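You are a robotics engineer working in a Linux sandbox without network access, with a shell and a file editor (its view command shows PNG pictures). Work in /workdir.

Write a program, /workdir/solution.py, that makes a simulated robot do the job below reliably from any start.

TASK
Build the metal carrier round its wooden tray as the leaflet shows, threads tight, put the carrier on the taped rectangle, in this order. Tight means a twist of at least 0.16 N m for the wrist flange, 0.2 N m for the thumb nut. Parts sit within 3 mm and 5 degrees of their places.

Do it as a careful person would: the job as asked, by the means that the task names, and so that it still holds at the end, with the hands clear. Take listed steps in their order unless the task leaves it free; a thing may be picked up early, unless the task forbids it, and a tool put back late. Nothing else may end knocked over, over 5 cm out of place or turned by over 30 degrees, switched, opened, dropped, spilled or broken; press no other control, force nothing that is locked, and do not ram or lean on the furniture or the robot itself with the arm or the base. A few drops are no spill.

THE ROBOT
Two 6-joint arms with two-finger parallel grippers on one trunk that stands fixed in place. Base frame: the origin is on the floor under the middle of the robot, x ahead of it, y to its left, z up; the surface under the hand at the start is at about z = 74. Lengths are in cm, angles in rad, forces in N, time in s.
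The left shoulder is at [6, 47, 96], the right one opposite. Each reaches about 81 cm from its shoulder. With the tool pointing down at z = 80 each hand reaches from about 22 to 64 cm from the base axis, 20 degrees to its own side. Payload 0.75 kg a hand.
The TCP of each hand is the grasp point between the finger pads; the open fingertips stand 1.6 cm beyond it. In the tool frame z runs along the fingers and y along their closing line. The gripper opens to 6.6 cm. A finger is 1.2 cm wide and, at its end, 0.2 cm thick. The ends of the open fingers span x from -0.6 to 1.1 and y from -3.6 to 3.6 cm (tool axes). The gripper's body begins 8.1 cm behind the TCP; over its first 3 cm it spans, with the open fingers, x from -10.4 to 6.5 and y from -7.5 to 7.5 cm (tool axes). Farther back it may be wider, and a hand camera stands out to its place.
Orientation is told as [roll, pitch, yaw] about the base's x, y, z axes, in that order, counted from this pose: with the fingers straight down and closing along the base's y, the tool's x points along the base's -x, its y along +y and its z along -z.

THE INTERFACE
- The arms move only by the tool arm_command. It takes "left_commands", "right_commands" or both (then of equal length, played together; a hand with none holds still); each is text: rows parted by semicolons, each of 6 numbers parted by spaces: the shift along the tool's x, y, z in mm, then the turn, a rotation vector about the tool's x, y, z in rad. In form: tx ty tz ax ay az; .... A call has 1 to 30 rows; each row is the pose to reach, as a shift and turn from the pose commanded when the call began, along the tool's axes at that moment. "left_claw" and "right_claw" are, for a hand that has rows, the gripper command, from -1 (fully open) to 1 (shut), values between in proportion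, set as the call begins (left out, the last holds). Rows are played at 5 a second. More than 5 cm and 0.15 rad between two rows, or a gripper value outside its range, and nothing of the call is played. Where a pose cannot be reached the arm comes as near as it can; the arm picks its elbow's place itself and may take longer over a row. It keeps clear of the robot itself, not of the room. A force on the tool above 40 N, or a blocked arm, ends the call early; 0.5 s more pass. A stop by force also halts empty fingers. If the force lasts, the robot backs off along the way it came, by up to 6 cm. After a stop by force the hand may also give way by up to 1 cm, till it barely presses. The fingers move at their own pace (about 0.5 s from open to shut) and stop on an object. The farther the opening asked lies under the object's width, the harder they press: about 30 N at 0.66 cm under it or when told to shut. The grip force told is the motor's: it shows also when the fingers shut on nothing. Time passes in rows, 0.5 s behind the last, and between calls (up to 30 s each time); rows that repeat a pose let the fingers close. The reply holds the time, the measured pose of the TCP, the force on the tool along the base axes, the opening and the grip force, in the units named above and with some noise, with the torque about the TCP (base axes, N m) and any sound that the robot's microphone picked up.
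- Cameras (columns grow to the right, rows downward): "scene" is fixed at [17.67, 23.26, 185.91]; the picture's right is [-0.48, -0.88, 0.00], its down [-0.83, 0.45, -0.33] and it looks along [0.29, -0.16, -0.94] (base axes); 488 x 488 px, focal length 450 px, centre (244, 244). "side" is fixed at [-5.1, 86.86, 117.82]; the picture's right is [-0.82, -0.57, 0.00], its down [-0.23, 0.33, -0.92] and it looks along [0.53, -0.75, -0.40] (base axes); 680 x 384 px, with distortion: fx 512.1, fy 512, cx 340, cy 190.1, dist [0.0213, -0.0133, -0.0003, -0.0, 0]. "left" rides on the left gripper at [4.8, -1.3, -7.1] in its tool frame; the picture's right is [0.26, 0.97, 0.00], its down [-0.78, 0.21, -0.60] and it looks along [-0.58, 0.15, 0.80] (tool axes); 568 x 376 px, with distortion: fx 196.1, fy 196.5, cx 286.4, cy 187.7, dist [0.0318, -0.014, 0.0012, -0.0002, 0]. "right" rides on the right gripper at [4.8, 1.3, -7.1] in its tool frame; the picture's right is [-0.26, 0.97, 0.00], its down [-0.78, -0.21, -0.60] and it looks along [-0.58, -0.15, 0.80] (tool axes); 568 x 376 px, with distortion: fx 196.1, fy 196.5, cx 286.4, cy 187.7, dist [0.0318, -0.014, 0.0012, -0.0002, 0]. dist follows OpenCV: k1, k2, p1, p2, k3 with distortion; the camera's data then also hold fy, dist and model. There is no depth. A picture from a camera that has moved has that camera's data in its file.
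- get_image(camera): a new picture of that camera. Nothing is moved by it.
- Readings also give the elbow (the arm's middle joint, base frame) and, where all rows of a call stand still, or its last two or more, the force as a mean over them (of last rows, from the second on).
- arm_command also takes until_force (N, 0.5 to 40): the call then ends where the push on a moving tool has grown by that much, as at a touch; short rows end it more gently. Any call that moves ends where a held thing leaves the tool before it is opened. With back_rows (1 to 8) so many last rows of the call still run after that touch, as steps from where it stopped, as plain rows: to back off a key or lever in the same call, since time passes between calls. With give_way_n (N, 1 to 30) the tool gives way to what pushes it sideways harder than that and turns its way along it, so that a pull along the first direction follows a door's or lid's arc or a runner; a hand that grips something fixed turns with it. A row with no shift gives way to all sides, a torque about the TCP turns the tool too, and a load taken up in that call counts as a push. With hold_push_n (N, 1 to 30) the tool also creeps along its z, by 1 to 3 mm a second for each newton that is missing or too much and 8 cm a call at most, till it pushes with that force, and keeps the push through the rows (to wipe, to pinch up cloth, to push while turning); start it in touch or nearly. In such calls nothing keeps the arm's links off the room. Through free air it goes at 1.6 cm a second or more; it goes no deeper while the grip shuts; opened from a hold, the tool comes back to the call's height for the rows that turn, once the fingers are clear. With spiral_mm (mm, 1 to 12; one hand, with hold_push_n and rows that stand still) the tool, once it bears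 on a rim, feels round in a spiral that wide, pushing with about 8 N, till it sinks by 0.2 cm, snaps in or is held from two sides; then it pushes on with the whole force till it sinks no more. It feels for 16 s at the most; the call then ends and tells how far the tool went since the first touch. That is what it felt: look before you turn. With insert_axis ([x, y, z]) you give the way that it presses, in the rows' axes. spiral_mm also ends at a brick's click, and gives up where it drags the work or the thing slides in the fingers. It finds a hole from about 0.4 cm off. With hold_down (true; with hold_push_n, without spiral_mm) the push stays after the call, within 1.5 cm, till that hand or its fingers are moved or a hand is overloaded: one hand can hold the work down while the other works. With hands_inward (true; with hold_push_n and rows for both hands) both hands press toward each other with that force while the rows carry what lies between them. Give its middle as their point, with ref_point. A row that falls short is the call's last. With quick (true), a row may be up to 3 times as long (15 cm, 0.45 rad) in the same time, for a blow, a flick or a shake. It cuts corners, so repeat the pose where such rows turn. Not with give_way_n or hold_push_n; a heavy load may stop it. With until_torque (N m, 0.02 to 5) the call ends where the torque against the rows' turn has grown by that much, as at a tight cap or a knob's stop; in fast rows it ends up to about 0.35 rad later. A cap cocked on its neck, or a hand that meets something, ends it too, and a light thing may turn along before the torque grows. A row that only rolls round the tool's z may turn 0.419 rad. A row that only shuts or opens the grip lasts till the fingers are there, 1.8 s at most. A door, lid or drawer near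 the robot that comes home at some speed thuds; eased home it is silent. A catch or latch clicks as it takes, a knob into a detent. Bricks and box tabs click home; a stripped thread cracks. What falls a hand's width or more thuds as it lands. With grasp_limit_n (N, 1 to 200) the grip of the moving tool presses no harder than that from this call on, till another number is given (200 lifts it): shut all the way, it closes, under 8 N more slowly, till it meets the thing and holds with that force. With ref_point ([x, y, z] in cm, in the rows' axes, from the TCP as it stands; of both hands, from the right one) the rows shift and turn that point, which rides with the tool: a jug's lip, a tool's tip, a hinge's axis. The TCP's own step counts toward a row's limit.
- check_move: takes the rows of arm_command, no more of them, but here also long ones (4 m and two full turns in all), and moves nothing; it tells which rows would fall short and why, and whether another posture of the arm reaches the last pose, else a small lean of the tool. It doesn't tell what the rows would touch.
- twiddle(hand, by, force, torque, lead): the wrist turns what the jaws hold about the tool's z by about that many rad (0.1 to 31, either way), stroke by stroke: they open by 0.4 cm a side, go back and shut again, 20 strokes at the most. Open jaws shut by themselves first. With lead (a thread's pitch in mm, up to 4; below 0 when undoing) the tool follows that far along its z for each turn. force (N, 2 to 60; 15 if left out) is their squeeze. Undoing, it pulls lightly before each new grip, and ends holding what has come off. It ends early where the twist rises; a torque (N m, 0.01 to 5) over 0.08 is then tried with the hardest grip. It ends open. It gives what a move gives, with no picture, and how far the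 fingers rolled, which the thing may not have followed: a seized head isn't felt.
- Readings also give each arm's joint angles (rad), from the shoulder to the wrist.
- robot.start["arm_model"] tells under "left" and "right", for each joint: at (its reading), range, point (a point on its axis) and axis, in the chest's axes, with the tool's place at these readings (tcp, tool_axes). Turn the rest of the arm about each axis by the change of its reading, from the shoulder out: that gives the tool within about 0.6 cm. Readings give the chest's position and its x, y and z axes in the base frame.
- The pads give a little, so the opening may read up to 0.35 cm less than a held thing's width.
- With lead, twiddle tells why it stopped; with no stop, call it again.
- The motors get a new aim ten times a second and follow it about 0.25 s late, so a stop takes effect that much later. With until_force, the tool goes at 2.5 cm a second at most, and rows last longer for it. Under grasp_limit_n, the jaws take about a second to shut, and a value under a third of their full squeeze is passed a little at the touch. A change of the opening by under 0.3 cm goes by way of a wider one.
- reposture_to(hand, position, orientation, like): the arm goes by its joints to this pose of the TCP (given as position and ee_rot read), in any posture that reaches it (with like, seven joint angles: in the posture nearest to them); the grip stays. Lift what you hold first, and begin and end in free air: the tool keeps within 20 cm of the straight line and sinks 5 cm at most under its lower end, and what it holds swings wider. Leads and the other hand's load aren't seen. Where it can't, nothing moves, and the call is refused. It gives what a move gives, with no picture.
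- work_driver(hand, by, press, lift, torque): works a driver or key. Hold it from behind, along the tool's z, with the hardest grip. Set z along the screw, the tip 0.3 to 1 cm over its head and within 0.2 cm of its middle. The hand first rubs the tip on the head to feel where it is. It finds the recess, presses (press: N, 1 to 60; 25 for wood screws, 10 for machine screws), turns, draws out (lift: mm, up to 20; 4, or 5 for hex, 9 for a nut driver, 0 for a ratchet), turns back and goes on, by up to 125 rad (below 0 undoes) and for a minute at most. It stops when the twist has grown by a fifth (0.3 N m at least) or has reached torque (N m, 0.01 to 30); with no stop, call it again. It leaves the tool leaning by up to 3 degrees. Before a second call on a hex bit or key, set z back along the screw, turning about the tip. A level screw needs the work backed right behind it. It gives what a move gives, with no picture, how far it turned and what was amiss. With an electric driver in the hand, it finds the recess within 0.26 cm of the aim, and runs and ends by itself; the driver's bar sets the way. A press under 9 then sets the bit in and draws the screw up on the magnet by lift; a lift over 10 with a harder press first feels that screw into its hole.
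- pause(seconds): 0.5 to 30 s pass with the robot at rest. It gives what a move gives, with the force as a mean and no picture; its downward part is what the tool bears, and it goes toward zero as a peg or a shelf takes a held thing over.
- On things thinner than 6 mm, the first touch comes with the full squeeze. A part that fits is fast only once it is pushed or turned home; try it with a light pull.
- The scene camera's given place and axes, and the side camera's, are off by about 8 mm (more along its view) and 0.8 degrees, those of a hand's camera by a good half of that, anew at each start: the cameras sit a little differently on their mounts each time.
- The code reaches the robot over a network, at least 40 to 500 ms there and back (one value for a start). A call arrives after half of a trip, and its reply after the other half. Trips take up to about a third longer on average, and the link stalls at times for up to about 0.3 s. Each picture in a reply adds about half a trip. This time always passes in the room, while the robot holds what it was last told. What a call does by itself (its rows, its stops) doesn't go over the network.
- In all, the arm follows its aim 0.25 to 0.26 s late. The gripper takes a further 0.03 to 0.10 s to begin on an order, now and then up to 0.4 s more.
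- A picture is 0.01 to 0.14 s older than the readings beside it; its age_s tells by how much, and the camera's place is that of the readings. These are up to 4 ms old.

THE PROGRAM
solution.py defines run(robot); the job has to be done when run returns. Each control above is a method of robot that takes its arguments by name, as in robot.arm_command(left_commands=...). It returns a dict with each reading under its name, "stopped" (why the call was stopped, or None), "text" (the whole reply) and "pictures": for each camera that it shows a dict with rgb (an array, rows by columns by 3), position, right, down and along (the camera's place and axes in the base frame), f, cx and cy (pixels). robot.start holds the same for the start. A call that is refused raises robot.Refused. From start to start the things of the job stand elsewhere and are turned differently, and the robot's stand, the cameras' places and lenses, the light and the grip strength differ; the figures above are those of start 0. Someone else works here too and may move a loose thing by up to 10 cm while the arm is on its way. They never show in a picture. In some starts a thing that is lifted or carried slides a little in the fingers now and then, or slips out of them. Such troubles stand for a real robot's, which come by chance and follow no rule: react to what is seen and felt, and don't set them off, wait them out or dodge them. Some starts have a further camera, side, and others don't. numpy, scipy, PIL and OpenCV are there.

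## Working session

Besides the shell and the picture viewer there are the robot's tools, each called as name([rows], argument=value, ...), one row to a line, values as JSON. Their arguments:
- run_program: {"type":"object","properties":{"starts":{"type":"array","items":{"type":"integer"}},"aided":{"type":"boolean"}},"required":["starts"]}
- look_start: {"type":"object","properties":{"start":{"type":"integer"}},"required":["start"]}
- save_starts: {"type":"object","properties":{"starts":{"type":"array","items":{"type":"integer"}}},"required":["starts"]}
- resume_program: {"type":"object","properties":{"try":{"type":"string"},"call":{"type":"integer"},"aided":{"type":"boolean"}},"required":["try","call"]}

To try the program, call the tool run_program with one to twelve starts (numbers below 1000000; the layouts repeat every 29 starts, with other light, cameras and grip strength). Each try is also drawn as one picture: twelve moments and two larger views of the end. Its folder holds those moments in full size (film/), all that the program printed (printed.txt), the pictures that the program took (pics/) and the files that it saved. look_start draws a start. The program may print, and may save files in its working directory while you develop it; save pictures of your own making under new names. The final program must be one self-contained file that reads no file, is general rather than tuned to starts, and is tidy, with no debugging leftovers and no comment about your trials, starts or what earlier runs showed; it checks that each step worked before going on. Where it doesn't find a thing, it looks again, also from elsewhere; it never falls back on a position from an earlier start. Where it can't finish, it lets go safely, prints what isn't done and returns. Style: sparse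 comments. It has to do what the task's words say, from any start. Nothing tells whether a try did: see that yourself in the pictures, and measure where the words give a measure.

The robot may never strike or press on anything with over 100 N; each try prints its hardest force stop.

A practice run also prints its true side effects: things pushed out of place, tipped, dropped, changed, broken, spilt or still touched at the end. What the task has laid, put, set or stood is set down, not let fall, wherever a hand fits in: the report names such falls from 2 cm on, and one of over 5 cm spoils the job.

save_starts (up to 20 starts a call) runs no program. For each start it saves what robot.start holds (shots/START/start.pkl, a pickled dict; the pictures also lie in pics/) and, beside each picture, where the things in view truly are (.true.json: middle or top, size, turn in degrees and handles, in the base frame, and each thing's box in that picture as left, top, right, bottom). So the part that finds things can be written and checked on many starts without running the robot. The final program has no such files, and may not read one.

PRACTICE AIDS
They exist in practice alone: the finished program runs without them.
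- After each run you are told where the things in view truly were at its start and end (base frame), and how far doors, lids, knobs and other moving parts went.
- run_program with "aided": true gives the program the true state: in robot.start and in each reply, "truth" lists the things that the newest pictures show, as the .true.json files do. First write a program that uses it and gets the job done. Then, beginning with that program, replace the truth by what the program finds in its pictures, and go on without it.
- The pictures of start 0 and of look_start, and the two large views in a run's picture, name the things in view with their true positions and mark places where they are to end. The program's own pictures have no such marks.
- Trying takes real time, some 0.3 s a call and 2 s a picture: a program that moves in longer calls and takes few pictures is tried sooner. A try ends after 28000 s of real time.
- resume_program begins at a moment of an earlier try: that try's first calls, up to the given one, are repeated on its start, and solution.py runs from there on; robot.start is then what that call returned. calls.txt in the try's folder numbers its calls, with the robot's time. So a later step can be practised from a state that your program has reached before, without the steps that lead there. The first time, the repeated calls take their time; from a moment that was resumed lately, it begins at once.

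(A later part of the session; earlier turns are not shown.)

```bash
cd /workdir && cat src/i_hands.py
```

```text
# ---------------------------------------------------------------- taking and putting

class Grips:
    """Ways to hold a thing: tool poses in its frame that bring a point of the pads to one of the given points.

    Shut with a skew on a flat thing, the pads bring it into line with them once it is free: that is held.
    """

    def __init__(self, points, yaws, leans, width, gape, above, pad, skews=(0,), askew=20.0, extra=0.0, press=0.0):
        k, yaw, lean, self.skew = grid(range(len(points)), yaws, np.radians(leans), np.radians(skews)).T
        points, canted = np.array(points, float)[k.astype(int)], Rz(yaw) @ Rx(self.skew)
        points[:, 2] += np.maximum((TIP[2] - pad[2]) * (np.cos(lean) - 1) + 0.46 * np.abs(np.sin(lean)), 0)
        self.pose, self.held = (Pose(points - R @ pad, R) for R in (canted @ Ry(lean) @ DOWN, Rz(yaw) @ Ry(lean) @ DOWN))
        self.up, self.cost = canted[:, :, 2], extra + 2 * lean ** 2 + askew * np.abs(self.skew)
        self.width, self.gape, self.above, self.pad, self.press, self.tilt = width, gape, above, pad, press, 0.0

    def __getitem__(self, i):
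        some = copy.copy(self)
        for name in ("pose", "held", "up", "cost", "skew"):
            setattr(some, name, getattr(self, name)[i])
        return some

    def over(self, pose, height):
        return pose @ self.pose.shifted(height * self.up)


LEANS, FAR = np.arange(-45, 46, 15), (15, 25, 35, 41, 45, 48, 51, -15, -30, -40, -48, -51, -53.5, -56)
HANDLES = Grips(grid((-HANDLE, HANDLE), (0, -2, 2), [HANDLE_Z]), ACROSS, LEANS[1:-1], 0.95, 3.0, 2.2, vec(0.3, 0, 0.3),
                np.outer(SIDES, (7, 18, 28, 37, 46, 55)).ravel(), 1.0)
HANDLES.cost += 0.5 * np.abs(HANDLES.pose(HANDLES.pad)[:, 1])
PLATES = Grips(grid([0], (-2.8, -1.9, 1.9, 2.8), [14.15]), ACROSS, LEANS, 0.38, 2.2, 2.1, vec(0.43, 0, 0.65),
               (0, -6, 6, -12, 12, -18, 18, -24, 24, -29, 29))
PLATES.cost += np.abs(PLATES.pose(PLATES.pad)[:, 1]) * np.where(PLATES.skew, 1.5, 0.3)
GRIPS = {
    "carrier": HANDLES[HANDLES.up[:, 0] * HANDLES.pose.p[:, 0] > 0],
    "tray": Grips([(0, s * 8.745, 1.63) for s in SIDES], ENDS, LEANS, 0.35, 1.25, 1.4, vec(0.43, 0, 1.1)),
    "cartridge": Grips([(x, 0, -0.08) for x in (-0.8, -2, -3.2, 0.2)], ENDS, LEANS, 1.85, 2.9, 1.6, vec(0.43, 0, 1.3),
                       (0, -6, 6), 40.0, press=0.15),
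    "plate": PLATES,
    "head": Grips([(0, 0, 2.0)], ENDS, LEANS, 3.55, 5.2, 3.2, vec(0.43, 0, 0.7)),
    "nut": Grips([(0, 0, 1.0)], ROUND, [0], 2.45, 3.8, 1.6, vec(0, 0, 0.85)),
    "flange": Grips([(0, 0, 3.1)], ROUND, [0], 4.1, 5.6, 2.1, vec(0, 0, 0.3)),
    "coupler": Grips([(0, 0, 1.8)], ROUND, [0], 1.45, 3.0, 2.5, vec(0.3, 0, 0.5)),
}
FETCHING = {
    "head": Grips([(0, 0, 4.0)], ROUND, FAR[:7], 0.55, 2.0, 1.5, vec(0.43, 0, 1.1), extra=8),
    "nut": Grips([(0, 0, 1.0)], ROUND, FAR, 2.45, 3.8, 1.6, vec(0.43, 0, 1.1)),
    "flange": Grips([(0, 0, 3.1)], ROUND, FAR, 4.1, 5.6, 1.9, vec(0.43, 0, 0.8)),
    "coupler": Grips([(0, 0, z) for z in (2.0, 2.6)], ROUND, FAR, 1.4, 3.0, 1.9, vec(0.43, 0, 0.9)),
}
IN_HAND = spread(0.12, 0.05, 0.12, 0.01, 0.025, 0.01)


def tipping(thing, after):
    """Grips that take a fallen round part and turn it about their closing line to the tilt given."""
    plain, rest, then = GRIPS[thing.name], tipped(thing.upright, thing.tilt)[0], tipped(thing.upright, after)[0]
    ends, turns = grid(ENDS, (0, -0.5, 0.5) if thing.period else ROUND).T
    leans = np.r_[0, np.outer(SIDES, (15, 28, 36, 41, 45, 49, 54)).ravel()]
    grips, aligned = (Grips([rest(plain.pose[0](plain.pad))], yaws, leans, plain.width, plain.gape + 0.3, thing.radius,
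                            vec(0.43, 0, 1.1)) for yaws in (ends + turns, ends))
    grips.held, grips.tilt = then @ rest.inv @ aligned.held, after
    grips.cost += 8 * bool(thing.period) * np.abs(turns).repeat(len(leans))
    balls = hand_balls("left", round(grips.gape - 0.35, 1))
    return grips[(grips.held.R[:, 2, 2] < -0.55) & (grips.held(balls[:, :3])[..., 2] > balls[:, 3]).all(1)]


def shifting(thing):
    """Grips for a round part that has rolled against something: by its ends, or the flange by its stem."""
    x, _, z = thing.shape.boxes[0, 1]
    if thing.name == "flange":
        grips = Grips([tipped(thing.upright, thing.tilt)[0](EZ)], ENDS, FAR, 2.15, 3.4, 3.2, vec(0.43, 0, 1.1))
        grips = grips[grips.pose.R[:, 0, 2] > 0]
    else:
        grips = Grips([(0, 0, z)], ACROSS, (0, *FAR), 2 * x, 2 * x + 1.3, thing.radius, vec(0.43, 0, 1.1))
    grips.tilt = thing.tilt
    return grips


def kinds(thing):
    """The sets of grips for a thing, the most useful first."""
    if thing.tilt:
        turning = [tipping(thing, after) for after in (max(thing.tilt - PI / 2, 0.0), thing.tilt)]
        return turning + [shifting(thing)] * (thing.tilt < PI)
    return [kind[thing.name] for kind in (GRIPS, FETCHING) if thing.name in kind]


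def variants(thing):
    """The turns about the upright that leave a thing as it is."""
    return Pose(R=Rz(np.arange(0, 2 * PI - 0.01, thing.period or PI / 12)))


class Hands(Bench):
    """Picks things up, sets them down, and passes them over the table from arm to arm."""

    def effort(self, arm, thing, poses, height):
        return np.maximum(arm.strain(poses, thing.weight), arm.strain(poses.shifted(height * EZ)))

    def passable(self, arm, room, poses, way, gap=-0.03):
        """Which tool poses the hand can come to from that far off."""
        free, way = np.ones(len(poses.p), bool), way + 0 * poses.p
        for share in (0, 0.4, 1):
            free[free] = room(joints(arm.name, poses[free].shifted(share * way[free]))) > gap
        return free

    def yielding(self, thing):
        """What the fingers may brush as they come round a thing."""
        return self.cartridges if self.stray(thing) else [thing] * (thing is not self.carrier)

    def usable(self, arm, thing, grips, pose, gap=-0.03):
        """Those of the grips by which an arm can take a thing at that pose, the cheapest first."""
        grips, height, away = grips[:], grips.above + 1, pose.p - SHOULDER[arm.name]
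        if not thing.period:
            grips.pose = Pose(R=Rz(wrap(np.arctan2(away[1], away[0]) - pose.yaw, PI / 12))) @ grips.pose
        grips.cost = grips.cost + self.effort(arm, thing, pose @ grips.pose, height)
        grips = grips[np.argsort(grips.cost)[:min(160, np.isfinite(grips.cost).sum())]]
        room = self.room(arm, *self.yielding(thing), width=grips.gape)
        grips = grips[self.passable(arm, room, pose @ grips.pose, height * grips.up @ pose.R.T, gap)]
        if self.stray(thing):
            grips.cost += 4 * ramp(self.room(arm, thing, width=grips.gape)(joints(arm.name, pose @ grips.pose)), 0, -1)
        if thing.name in FETCHING:
            grips.cost += 2 * ramp(room(joints(arm.name, (pose @ grips.pose).shifted(7 * EZ))), 1.2, 0)
        return grips[np.argsort(grips.cost)]

    def landing(self, arm, thing, grips, targets, height, gape, gap=-0.03):
        """Cost, grip and target of the cheapest way to put a thing, held by one of the grips, at one of the targets."""
        k, g = grid(range(len(targets.p)), range(len(grips.cost))).T.astype(int)
        poses = targets[k] @ grips.held[g]
        cost = grips.cost[g] + self.effort(arm, thing, poses, height)
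        order = np.argsort(cost)[:np.isfinite(cost).sum()]
        room = self.room(arm, thing, width=gape - 0.35)
        for some in np.split(order, range(24, len(order), 24)):
            for i in some[self.passable(arm, room, poses[some], height * EZ, gap)]:
                return cost[i], grips[g[i]], k[i]
        return np.inf, None, None

    def come_to(self, arm, thing, grip):
        """Brings the open fingers round a thing."""
        if self.stray(thing) and self.room(arm, thing, width=grip.gape)(joints(arm.name, thing.pose @ grip.pose)[None]) < -0.1:
            grip.gape = grip.width + 0.5
        if abs(arm.width - grip.gape) > 0.2:
            arm.jaws(grip.gape)
        self.travel(arm, grip.over(thing.pose, grip.above + 1))
        for _ in range(3):
            self.measure([self.picture(arm)], thing)
            goal, over = (grip.over(thing.pose, height) for height in (0, grip.above))
            room = self.room(arm, thing, *self.yielding(thing), width=grip.gape)
            if not np.isfinite(arm.strain(goal)) or room(joints(arm.name, goal)[None]) < -0.3:
                raise Trouble(f"the {thing.name} has to be taken another way")
            near = norm((arm.pose.p - over.p)[:2]) < 0.5 + norm(grip.up[:2])
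            arm.line(over, 0.8)
            if near:
                break
        arm.settle(over, within=0.15, height=0.4, tries=3)
        done = arm.line(goal, 0.6, free=False)
        if done and arm.pose.p[2] > goal.p[2] + 0.3:
            done = arm.line(goal.shifted(max(goal.p[2] - arm.pose.p[2], -0.7) * EZ), 0.3, free=False)
        if not done or arm.pose.p[2] > goal.p[2] + 0.45:
            raise Trouble(f"the fingers do not get round the {thing.name}")
        arm.settle(goal, within=0.11, height=0.12 + grip.press, tries=4)
        if grip.press:
            arm.line(arm.pose.shifted(-grip.press * (1 + (thing.play is ASTRAY)) * EZ), 0.3, free=False)
            arm.rest()

    def grasp(self, arm, thing, grip):
        self.come_to(arm, thing, grip)
        gently = bool(grip.skew) and thing in self.plates
        shut = arm.jaws(0, 8 if gently else 5, grasp_limit_n=13 if gently else 200)
        if shut and arm.width > grip.width + 0.2:
            shut = arm.rest(4)
        under, over = min(0.35, 0.4 * grip.width), 0.3 + 2 * abs(grip.skew) * gently
        if not shut or arm.squeeze < 5 or not -under < arm.width - grip.width < over:
            if thing.base and thing.play is ASTRAY and abs(arm.width - grip.width) > 0.6 * grip.width:
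                self.dismiss(thing)
            self.let_go(arm, grip.gape, grip.above + 1)
            raise Trouble(f"the fingers miss the {thing.name}")
        arm.grip = grip

    def take(self, arm, thing, grip, lift=3.8):
        self.grasp(arm, thing, grip)
        thing.origin = thing.pose
        rel = grip.held.inv if grip.skew else arm.pose.inv @ thing.pose @ grip.pose @ grip.held.inv
        rel = rel.shifted(-rel(grip.held(grip.pad))[1] * EY)
        swing = lever(rel.p - grip.pad)
        thing.ride(arm, rel, swing @ IN_HAND @ swing.T * (1 if thing.period or thing.tilt else 0.3))
        thing.tip(grip.tilt)
        arm.bear(thing.weight)
        arm.rise(lift, 0.5)
        if grip.skew:
            arm.jaws(0, 4, grasp_limit_n=200)
        self.glance(arm)

    def glance(self, arm):
        """Sees how the hand holds a thing; where it does not show, the jaws' word is taken."""
        self.check_hold(arm)
        with contextlib.suppress(Unseen):
            self.measure([self.picture(arm)], self.holding(arm))

    def let_go(self, arm, opening, height):
        arm.bear(0)
        arm.rest()
        arm.jaws(opening, 4, grasp_limit_n=200)
        arm.rise(height, 0.6)

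    def set_down(self, arm, target):
        thing = self.holding(arm)
        self.travel(arm, (target @ thing.rel.inv).shifted(2.8 * EZ))
        self.glance(arm)
        goal = target @ thing.rel.inv
        arm.line(goal.shifted(0.8 * EZ), 0.8)
        arm.line(goal.shifted(-0.25 * EZ), 0.35, free=False)
        thing.stand(thing.pose)
        self.let_go(arm, arm.grip.gape, arm.grip.above + 1)
        self.measure([self.picture(arm)], thing)

    def free_spots(self, thing, keep_out=()):
        """Poses at which a thing would stand clear of the table's edge, of the other things and of these shapes."""
        lo, hi = self.table.min(0), self.table.max(0)
        at = grid(np.arange(lo[0], hi[0], 2.0), np.arange(lo[1], hi[1], 2.0), np.arange(0, thing.period or 0.1, PI / 12))
        at = at[np.min([norm(at[:, :2] - s[:2], axis=1) for s in SHOULDER.values()], 0) < 66]
        half, spots = thing.shape.boxes[0, 1, :2], flat(*at.T)
        r = min(*half, 2.5)
        feet = grid(*(np.linspace(-s, s, 1 + int(s)) for s in half - r), [1])
        spots = spots[self.inland(spots(feet)).min(1) > r + 1.5]
        boxes = boxes_of([(t.shape, t.pose) for t in self.placed(thing, *self.arms)] + list(keep_out))
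        return spots[np.concatenate([box_gaps(boxes, spots[i:i + 300](feet), r) for i in range(0, len(spots.p), 300)]) > 2.3]

    def relay_plan(self, thing, taker, suits, keep_out=(), sets=None):
        """Arm, grip and target that bring a thing to a place that suits, or else nearer to the taker; and if it suits."""
        choices = []
        for arm, kind in itertools.product(self.arms, sets or kinds(thing)):
            grips = self.usable(arm, thing, kind, thing.pose)
            if not thing.period:
                grips = grips[np.sort(np.unique(grips.held.R[:, 2].round(2), axis=0, return_index=True)[1])]
            choices += [(arm, grip) for grip in grips[:6]]
        with self.supposing():
            thing.tip(kind.tilt)
            return self.best_relay(thing, taker, suits, keep_out, choices)

    def best_relay(self, thing, taker, suits, keep_out, choices):
        spots, turns, grips = self.free_spots(thing, keep_out), variants(thing)[::1 if thing.period else 2], kinds(thing)[0]
        worth = np.min([g.cost + taker.strain(spots @ g.pose, thing.weight) for g in grips[::6 if thing.side else 1]], 0)
        worth = np.minimum(worth + 0.02 * norm(spots.p - thing.pose.p, axis=1), norm(spots.p - SHOULDER[taker.name], axis=1) / 3)
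        plans = []
        for arm, grip in choices:
            near = np.flatnonzero(norm((spots.p - SHOULDER[arm.name])[:, :2], axis=1) < 73)
            near = near[np.argsort(worth[near])[:8000 if thing.tilt else 700]]
            cost = arm.strain(spots[near][:, None] @ turns @ grip.held, thing.weight).min(1)
            cost = worth[near] + 0.4 * (grip.cost + cost)
            plans += [(c, i, arm, grip) for c, i in zip(cost, near) if c < np.inf]
        tried, nearer = [], []
        for _, i, arm, grip in sorted(plans, key=lambda plan: plan[0]):
            key = np.r_[spots.p[i, :2], 8 * spots[i].yaw, 9 * (arm is taker), 9 * grip.held.R[2]]
            if tried and norm(key - tried, axis=1).min() < 3.5:
                continue
            tried.append(key)
            k = self.landing(arm, thing, grip[None], spots[i] @ turns, 2.5, grip.gape)[2]
            if k is not None and suits(spots[i]):
                return (arm, grip, spots[i] @ turns[k]), True
            if k is not None and norm(spots.p[i] - thing.pose.p) > 6:
                nearer.append((arm, grip, spots[i] @ turns[k]))
            if len(tried) > (80 if nearer else 400):
                break
        handed = (plan for plan in nearer if self.graspable(thing, [taker], plan[2]))
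        return next(itertools.chain(handed, nearer), None), False

    def graspable(self, thing, arms=None, pose=None):
        return any(self.usable(arm, thing, kind, pose or thing.pose).cost.size
                   for arm in arms or self.arms for kind in kinds(thing))

    def carry(self, thing, arm, grip, target):
        self.carrying = arm
        self.take(arm, thing, grip)
        self.set_down(arm, target)
        self.carrying = None

    def make_way(self, thing, taker, keep_out):
        """If another loose thing keeps both hands from this one, moves it."""
        def frees(pose):
            with self.supposing():
                other.stand(pose)
                return self.graspable(thing)

        for other in self.loose() * (not self.graspable(thing)):
            if other is not thing and frees(flat(999, 0)):
                plan, good = self.relay_plan(other, taker, frees, keep_out)
                if good:
                    return self.carry(other, *plan)

    def relay(self, thing, taker, suits=lambda pose: True, keep_out=(), anyhow=True):
        """Tells whether the thing was moved."""
        if anyhow:
            self.make_way(thing, taker, keep_out)
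        plan, good = self.relay_plan(thing, taker, suits, keep_out)
        if good or plan and anyhow:
            self.carry(thing, *plan)
            return True
        return False

    def set_upright(self, thing, taker):
        """Stands a fallen round part up again, by a right angle at a time, and from another place if need be."""
        def suits(pose):
            return self.usable(taker, thing, kinds(thing)[0], pose).cost.min(initial=9) < 6

        for _ in range(6):
            if not thing.tilt:
                return
            self.make_way(thing, taker, ())
            plan = next(filter(None, (self.relay_plan(thing, taker, suits, sets=[kind])[0] for kind in kinds(thing))), None)
            if not plan:
                break
            self.carry(thing, *plan)
            if not self.confirm(thing):
                raise Unseen(thing)
        raise Trouble(f"the {thing.name} has fallen over")
```

```bash
cd /workdir && cat src/j_carrier.py src/l_run.py
```

```text
# ---------------------------------------------------------------- sliding the carrier

FOOT = np.array([(-10.6, -9.4), (-4, -10.8), (4, -10.8), (10.6, -9.4), (10.6, -5), (13.6, -4.5), (13.6, 4.5), (10.6, 5),
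                 (10.6, 9.4), (-10.6, 9.4), (-10.6, 5), (-13.6, 4.5), (-13.6, -4.5), (-10.6, -5)])
FOOT = np.r_[np.linspace(FOOT, np.roll(FOOT, 1, 0), 4, endpoint=False).reshape(-1, 2), grid((-5, 5), (-5, 5))]
FOOT = np.c_[FOOT, np.full(len(FOOT), 0.2)]


def glide(*poses):
    """Table poses in small steps from one of these to the next."""
    out = [np.r_[poses[0].p[:2], poses[0].yaw][None]]
    for pose in poses[1:]:
        last = out[-1][-1]
        d = np.r_[pose.p[:2] - last[:2], wrap(pose.yaw - last[2])]
        out.append(np.linspace(last, last + d, 2 + int(norm(d * (1, 1, 13)) / 0.7))[1:])
    return flat(*np.vstack(out).T)


def trail(start, goal, side, bow):
    """Table poses along a curve on which the carrier follows the handle on that side like a trailer."""
    t = np.linspace(0, 1, 90)[:, None]
    pull = side * norm(goal.p - start.p) / 3
    a, b, c, d = start.p, start.p + bow[0] * pull * start.R[:, 0], goal.p - bow[1] * pull * goal.R[:, 0], goal.p
    at = (1 - t) ** 3 * a + 3 * t * (1 - t) ** 2 * b + 3 * t * t * (1 - t) * c + t ** 3 * d
    heading = side * ((1 - t) ** 2 * (b - a) + 2 * t * (1 - t) * (c - b) + t * t * (d - c))
    return flat(*at.T[:2], np.arctan2(heading[:, 1], heading[:, 0]))


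class Mover(Hands):
    """Slides the carrier over the table by its handles."""

    def berth(self, poses):
        """The gap between the carrier at these poses and the table's edge or the things that stay where they are."""
        R, middle, half = boxes_of((t.shape, t.pose) for t in self.placed(self.carrier, *self.arms, *self.loose()))
        gaps = [box_gaps((R, middle, half + 5 * np.abs(R[:, 2])), poses[i:i + 200](FOOT), 0) for i in range(0, len(poses.p), 200)]
        return np.minimum(np.concatenate(gaps), 0.4 * (self.inland(poses.p) - 8))

    def course(self, goal, tries=1):
        """Of so many free paths for the carrier the one with the least in its way, or None."""
        start, paths = self.carrier.pose, []
        need = min(1.5, self.berth(start[None])[0] - 0.2, self.berth(goal[None])[0] - 0.2)
        for wide in np.linspace(0, 1, 120):
            shares = 0.5 + wide * rng.uniform(-0.5, 0.5, 2).repeat(3)
            middle = start.nudged(shares * goal.minus(start) + 9 * wide * rng.normal(size=6) * (1, 1, 0, 0, 0, 0.02))
            path = glide(start, middle, goal)
            if self.berth(path).min() > need - wide:
                paths.append(path)
            if len(paths) == tries:
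                break
        return min(paths, key=lambda path: len(path.p) + 25 * len(self.in_way(path)), default=None)

    def swept(self, path):
        return [(self.carrier.shape, pose) for pose in path[::-3]]

    def in_way(self, path):
        boxes = boxes_of(self.swept(path))
        return [t for t in self.loose() if box_gaps(boxes, t.pose(t.shape.balls()[:, :3]), t.shape.balls()[:, 3]) < 1.2]

    def towing(self, path, side=0, gap=-0.03):
        """The arm and grip that take the carrier farthest along a path, and through how many of its poses."""
        plans = []
        for arm in self.arms:
            grips = self.usable(arm, self.carrier, GRIPS["carrier"], path[0], gap)
            for grip in grips[side * grips.pose.p[:, 0] >= 0]:
                cost = grip.cost + arm.strain(path @ grip.pose)
                n = np.argmax(np.r_[cost, np.inf] > max(7, cost[0] + 1))
                plans.append((cost[:n].max() - 30 * n / len(cost), n, arm, grip))
        best = None
        for score, n, arm, grip in sorted(plans, key=lambda plan: plan[0])[:40]:
            if best and best[0] <= score:
                break
            gaps = self.room(arm, self.carrier, width=grip.gape)(joints(arm.name, path[:n] @ grip.pose))
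            free = np.argmax(np.r_[gaps, -9] < min(0.8, gaps[0] - 0.2))
            score += 30 * (n - free) / len(path.p)
            if free >= min(5, len(path.p)) and not (best and best[0] <= score):
                best = score, arm, grip, free
        return best and best[1:]

    def drag(self, path, side=0, within=0.6):
        """Slides the carrier along a path for as far as one grip takes it and it keeps to the path."""
        carrier = self.carrier
        plan = self.towing(path, side) or self.towing(path) or self.towing(path, 0, -0.45) or self.towing(path, 0, -0.9)
        if not plan:
            raise Trouble("neither hand gets at the carrier's handles")
        arm, grip, n = plan
        self.grasp(arm, carrier, grip)
        rel, handle = carrier.pose.inv @ arm.pose, grip.pose(grip.pad)

        def pull(poses):
            done = arm.follow([np.r_[[arm.angles], joints(arm.name, poses @ rel)]], 0.7, free=False)
            carrier.stand(arm.pose @ rel.inv)
            swing = lever(-carrier.pose.R @ handle)
            carrier.mark.cov = swing @ spread(0.5, 0.5, 0.01, 0.001, 0.001, 0.1) @ swing.T
            if not self.spot(self.picture(arm), carrier, least=0.015, whole=True):
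                raise Unseen(carrier)
            return done and arm.width > 0.5 and norm(arm.pose(grip.pad) - carrier.pose(handle)) < 1.5

        try:
            for i in range(1, n, 20):
                stretch_of = path[i:min(i + 20, n)]
                if not pull(stretch_of) or norm(carrier.pose.minus(stretch_of[-1]) * (1, 1, 0, 0, 0, 13)) > 3.5:
                    return
            lead = np.zeros(3)
            for _ in range(4 * (n == len(path.p))):
                miss = (path[-1](handle) - carrier.pose(handle)) * (1, 1, 0)
                lead = lead + 0.8 * miss
                if norm(miss) < within or not pull(glide(carrier.pose, path[-1].shifted(lead))[1:]):
                    return
        finally:
            arm.rest()
            arm.jaws(grip.gape, 4)
            arm.line(arm.pose.shifted((grip.above + 0.5) * carrier.pose.R @ grip.up), 0.8, free=False)

    def review(self):
        """Makes sure from above that the loose things still are where they were."""
        for arm in self.arms:
            self.park(arm)
        view = self.picture(self.scene)
        for thing in [t for t in (self.carrier, self.tray, *self.loose()) if t.mark]:
            fit = self.fit(view, thing, thing.pose, thing.mark.cov + spread(0.3, 0.3, 0.01, 0.001, 0.001, 0.01), True)
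            if (fit.part < 0.3 or fit.share + fit.tint < 1.4) and (not self.confirm(thing) or thing.tilt):
                raise Unseen(thing)

    def shift_carrier(self, goal):
        path, drags = None, 0
        for _ in range(12):
            if norm(goal.minus(self.carrier.pose) * (1, 1, 0, 0, 0, 13)) < 1.6 + 0.5 * drags:
                return
            self.review()
            path = path or self.course(goal, 12)
            if path is None:
                raise Trouble("the carrier has no free way")
            blocking = self.in_way(path)
            if not blocking:
                self.drag(path)
                drags += 1
            if not any([self.relay(thing, self.builder, keep_out=self.swept(path)) for thing in blocking]):
                path = None
        raise Trouble("the carrier does not get to its place")

    def make_way(self, thing, taker, keep_out):
        """Where no loose thing is to blame, slides the carrier off; the step then begins anew."""
        super().make_way(thing, taker, keep_out)
        here = self.carrier.pose
        for far, bearing in grid((7, 12, 18), ROUND[::2])[:0 if keep_out or self.graspable(thing) else None]:
            path = glide(here, here.shifted(far * Rz(bearing)[:, 0]))
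            if self.berth(path).min() > min(0.8, self.berth(path[:1])[0] - 0.2) and not self.in_way(path[6:]):
                with self.supposing():
                    self.carrier.stand(path[-1])
                    frees = self.graspable(thing)
                plan = frees and self.towing(path)
                if plan and plan[2] == len(path.p):
                    self.drag(path)
                    raise Trouble(f"the carrier was in the way of the {thing.name}")

    def station(self, cost, suits):
        """The cheapest free place for the carrier that suits, asking less each time; cost rates an array of poses."""
        now = self.carrier.pose
        for ease in (0.0, 0.5, 0.9, 1.2):
            spots = flat(*(grid(np.arange(26, 66, 1.5), np.arange(-45, 46, 1.5), now.yaw + np.arange(-7, 8) * PI / 12)
                           + ease * vec(1, 1, 0.2)).T)
            price = cost(spots) + 0.03 * norm(spots.p - now.p, axis=1) + 0.8 * np.abs(wrap(spots.yaw - now.yaw))
            spots, price = spots[np.isfinite(price)], price[np.isfinite(price)]
            gap = self.berth(spots)
            price = np.where(gap > 1.2 - 0.8 * ease, price + np.maximum(3.5 - gap, 0), np.inf)
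            for i in peaks(np.c_[spots.p, 12 * spots.R[:, :2, 0]], -price, 2.5 - ease, 40):
                if self.course(spots[i]) is not None:
                    with self.supposing():
                        for thing in self.in_way(spots[i][None]):
                            thing.lose()
                        self.carrier.stand(spots[i])
                        if suits(ease):
                            return spots[i]
        raise Trouble("there is no place to build the carrier")

    def deliver(self):
        """Slides the carrier onto the middle of the rectangle."""
        carrier, handles = self.carrier, vec((-HANDLE, 0, 0), (HANDLE, 0, 0))
        self.confirm(self.tape)
        for _ in range(12):
            goals = self.tape.pose @ variants(self.tape) @ Pose((0, 0.7, 0))
            start = carrier.pose
            goal = goals[np.argmax(goals.R[:, :, 0] @ start.R[:, 0])]
            misses = norm((goal(handles) - start(handles))[:, :2], axis=1)
            if misses.max() < 0.3:
                return
            path, side = glide(start, goal), SIDES[misses.argmax()]
            if norm(goal.p - start.p) > 12:
                side = np.sign((goal.p - start.p) @ goal.R[:, 0])
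                paths = [trail(start, goal, side, bow) for bow in grid((1, 0.7, 0.45), (1, 1.4))]
                path = max(paths, key=lambda poses: min(self.berth(poses).min(), 1))
                if self.berth(path).min() < 0:
                    path, side = self.course(goal), 0
            self.drag(path, side, 0.12)
            view = self.look(carrier.pose.p + 6 * EZ, 30, 38) if norm(goal.p - carrier.pose.p) < 6 else None
            if view:
                self.spot(view, self.tape)
                self.measure([view], carrier)
        raise Trouble("the carrier does not come to rest on the rectangle")


def run(robot):
    job = Job(robot)
    steps = job.steps()
    for i, (_, step) in enumerate(steps):
        try:
            step()
        except (Trouble, robot.Refused) as trouble:
            job.undone += [f"{', '.join(name for name, _ in steps[i:])} ({trouble})"]
            break
    job.withdraw()
    print("Not done: " + "; ".join(job.undone) if job.undone else "The carrier is built and stands on the rectangle.")
```

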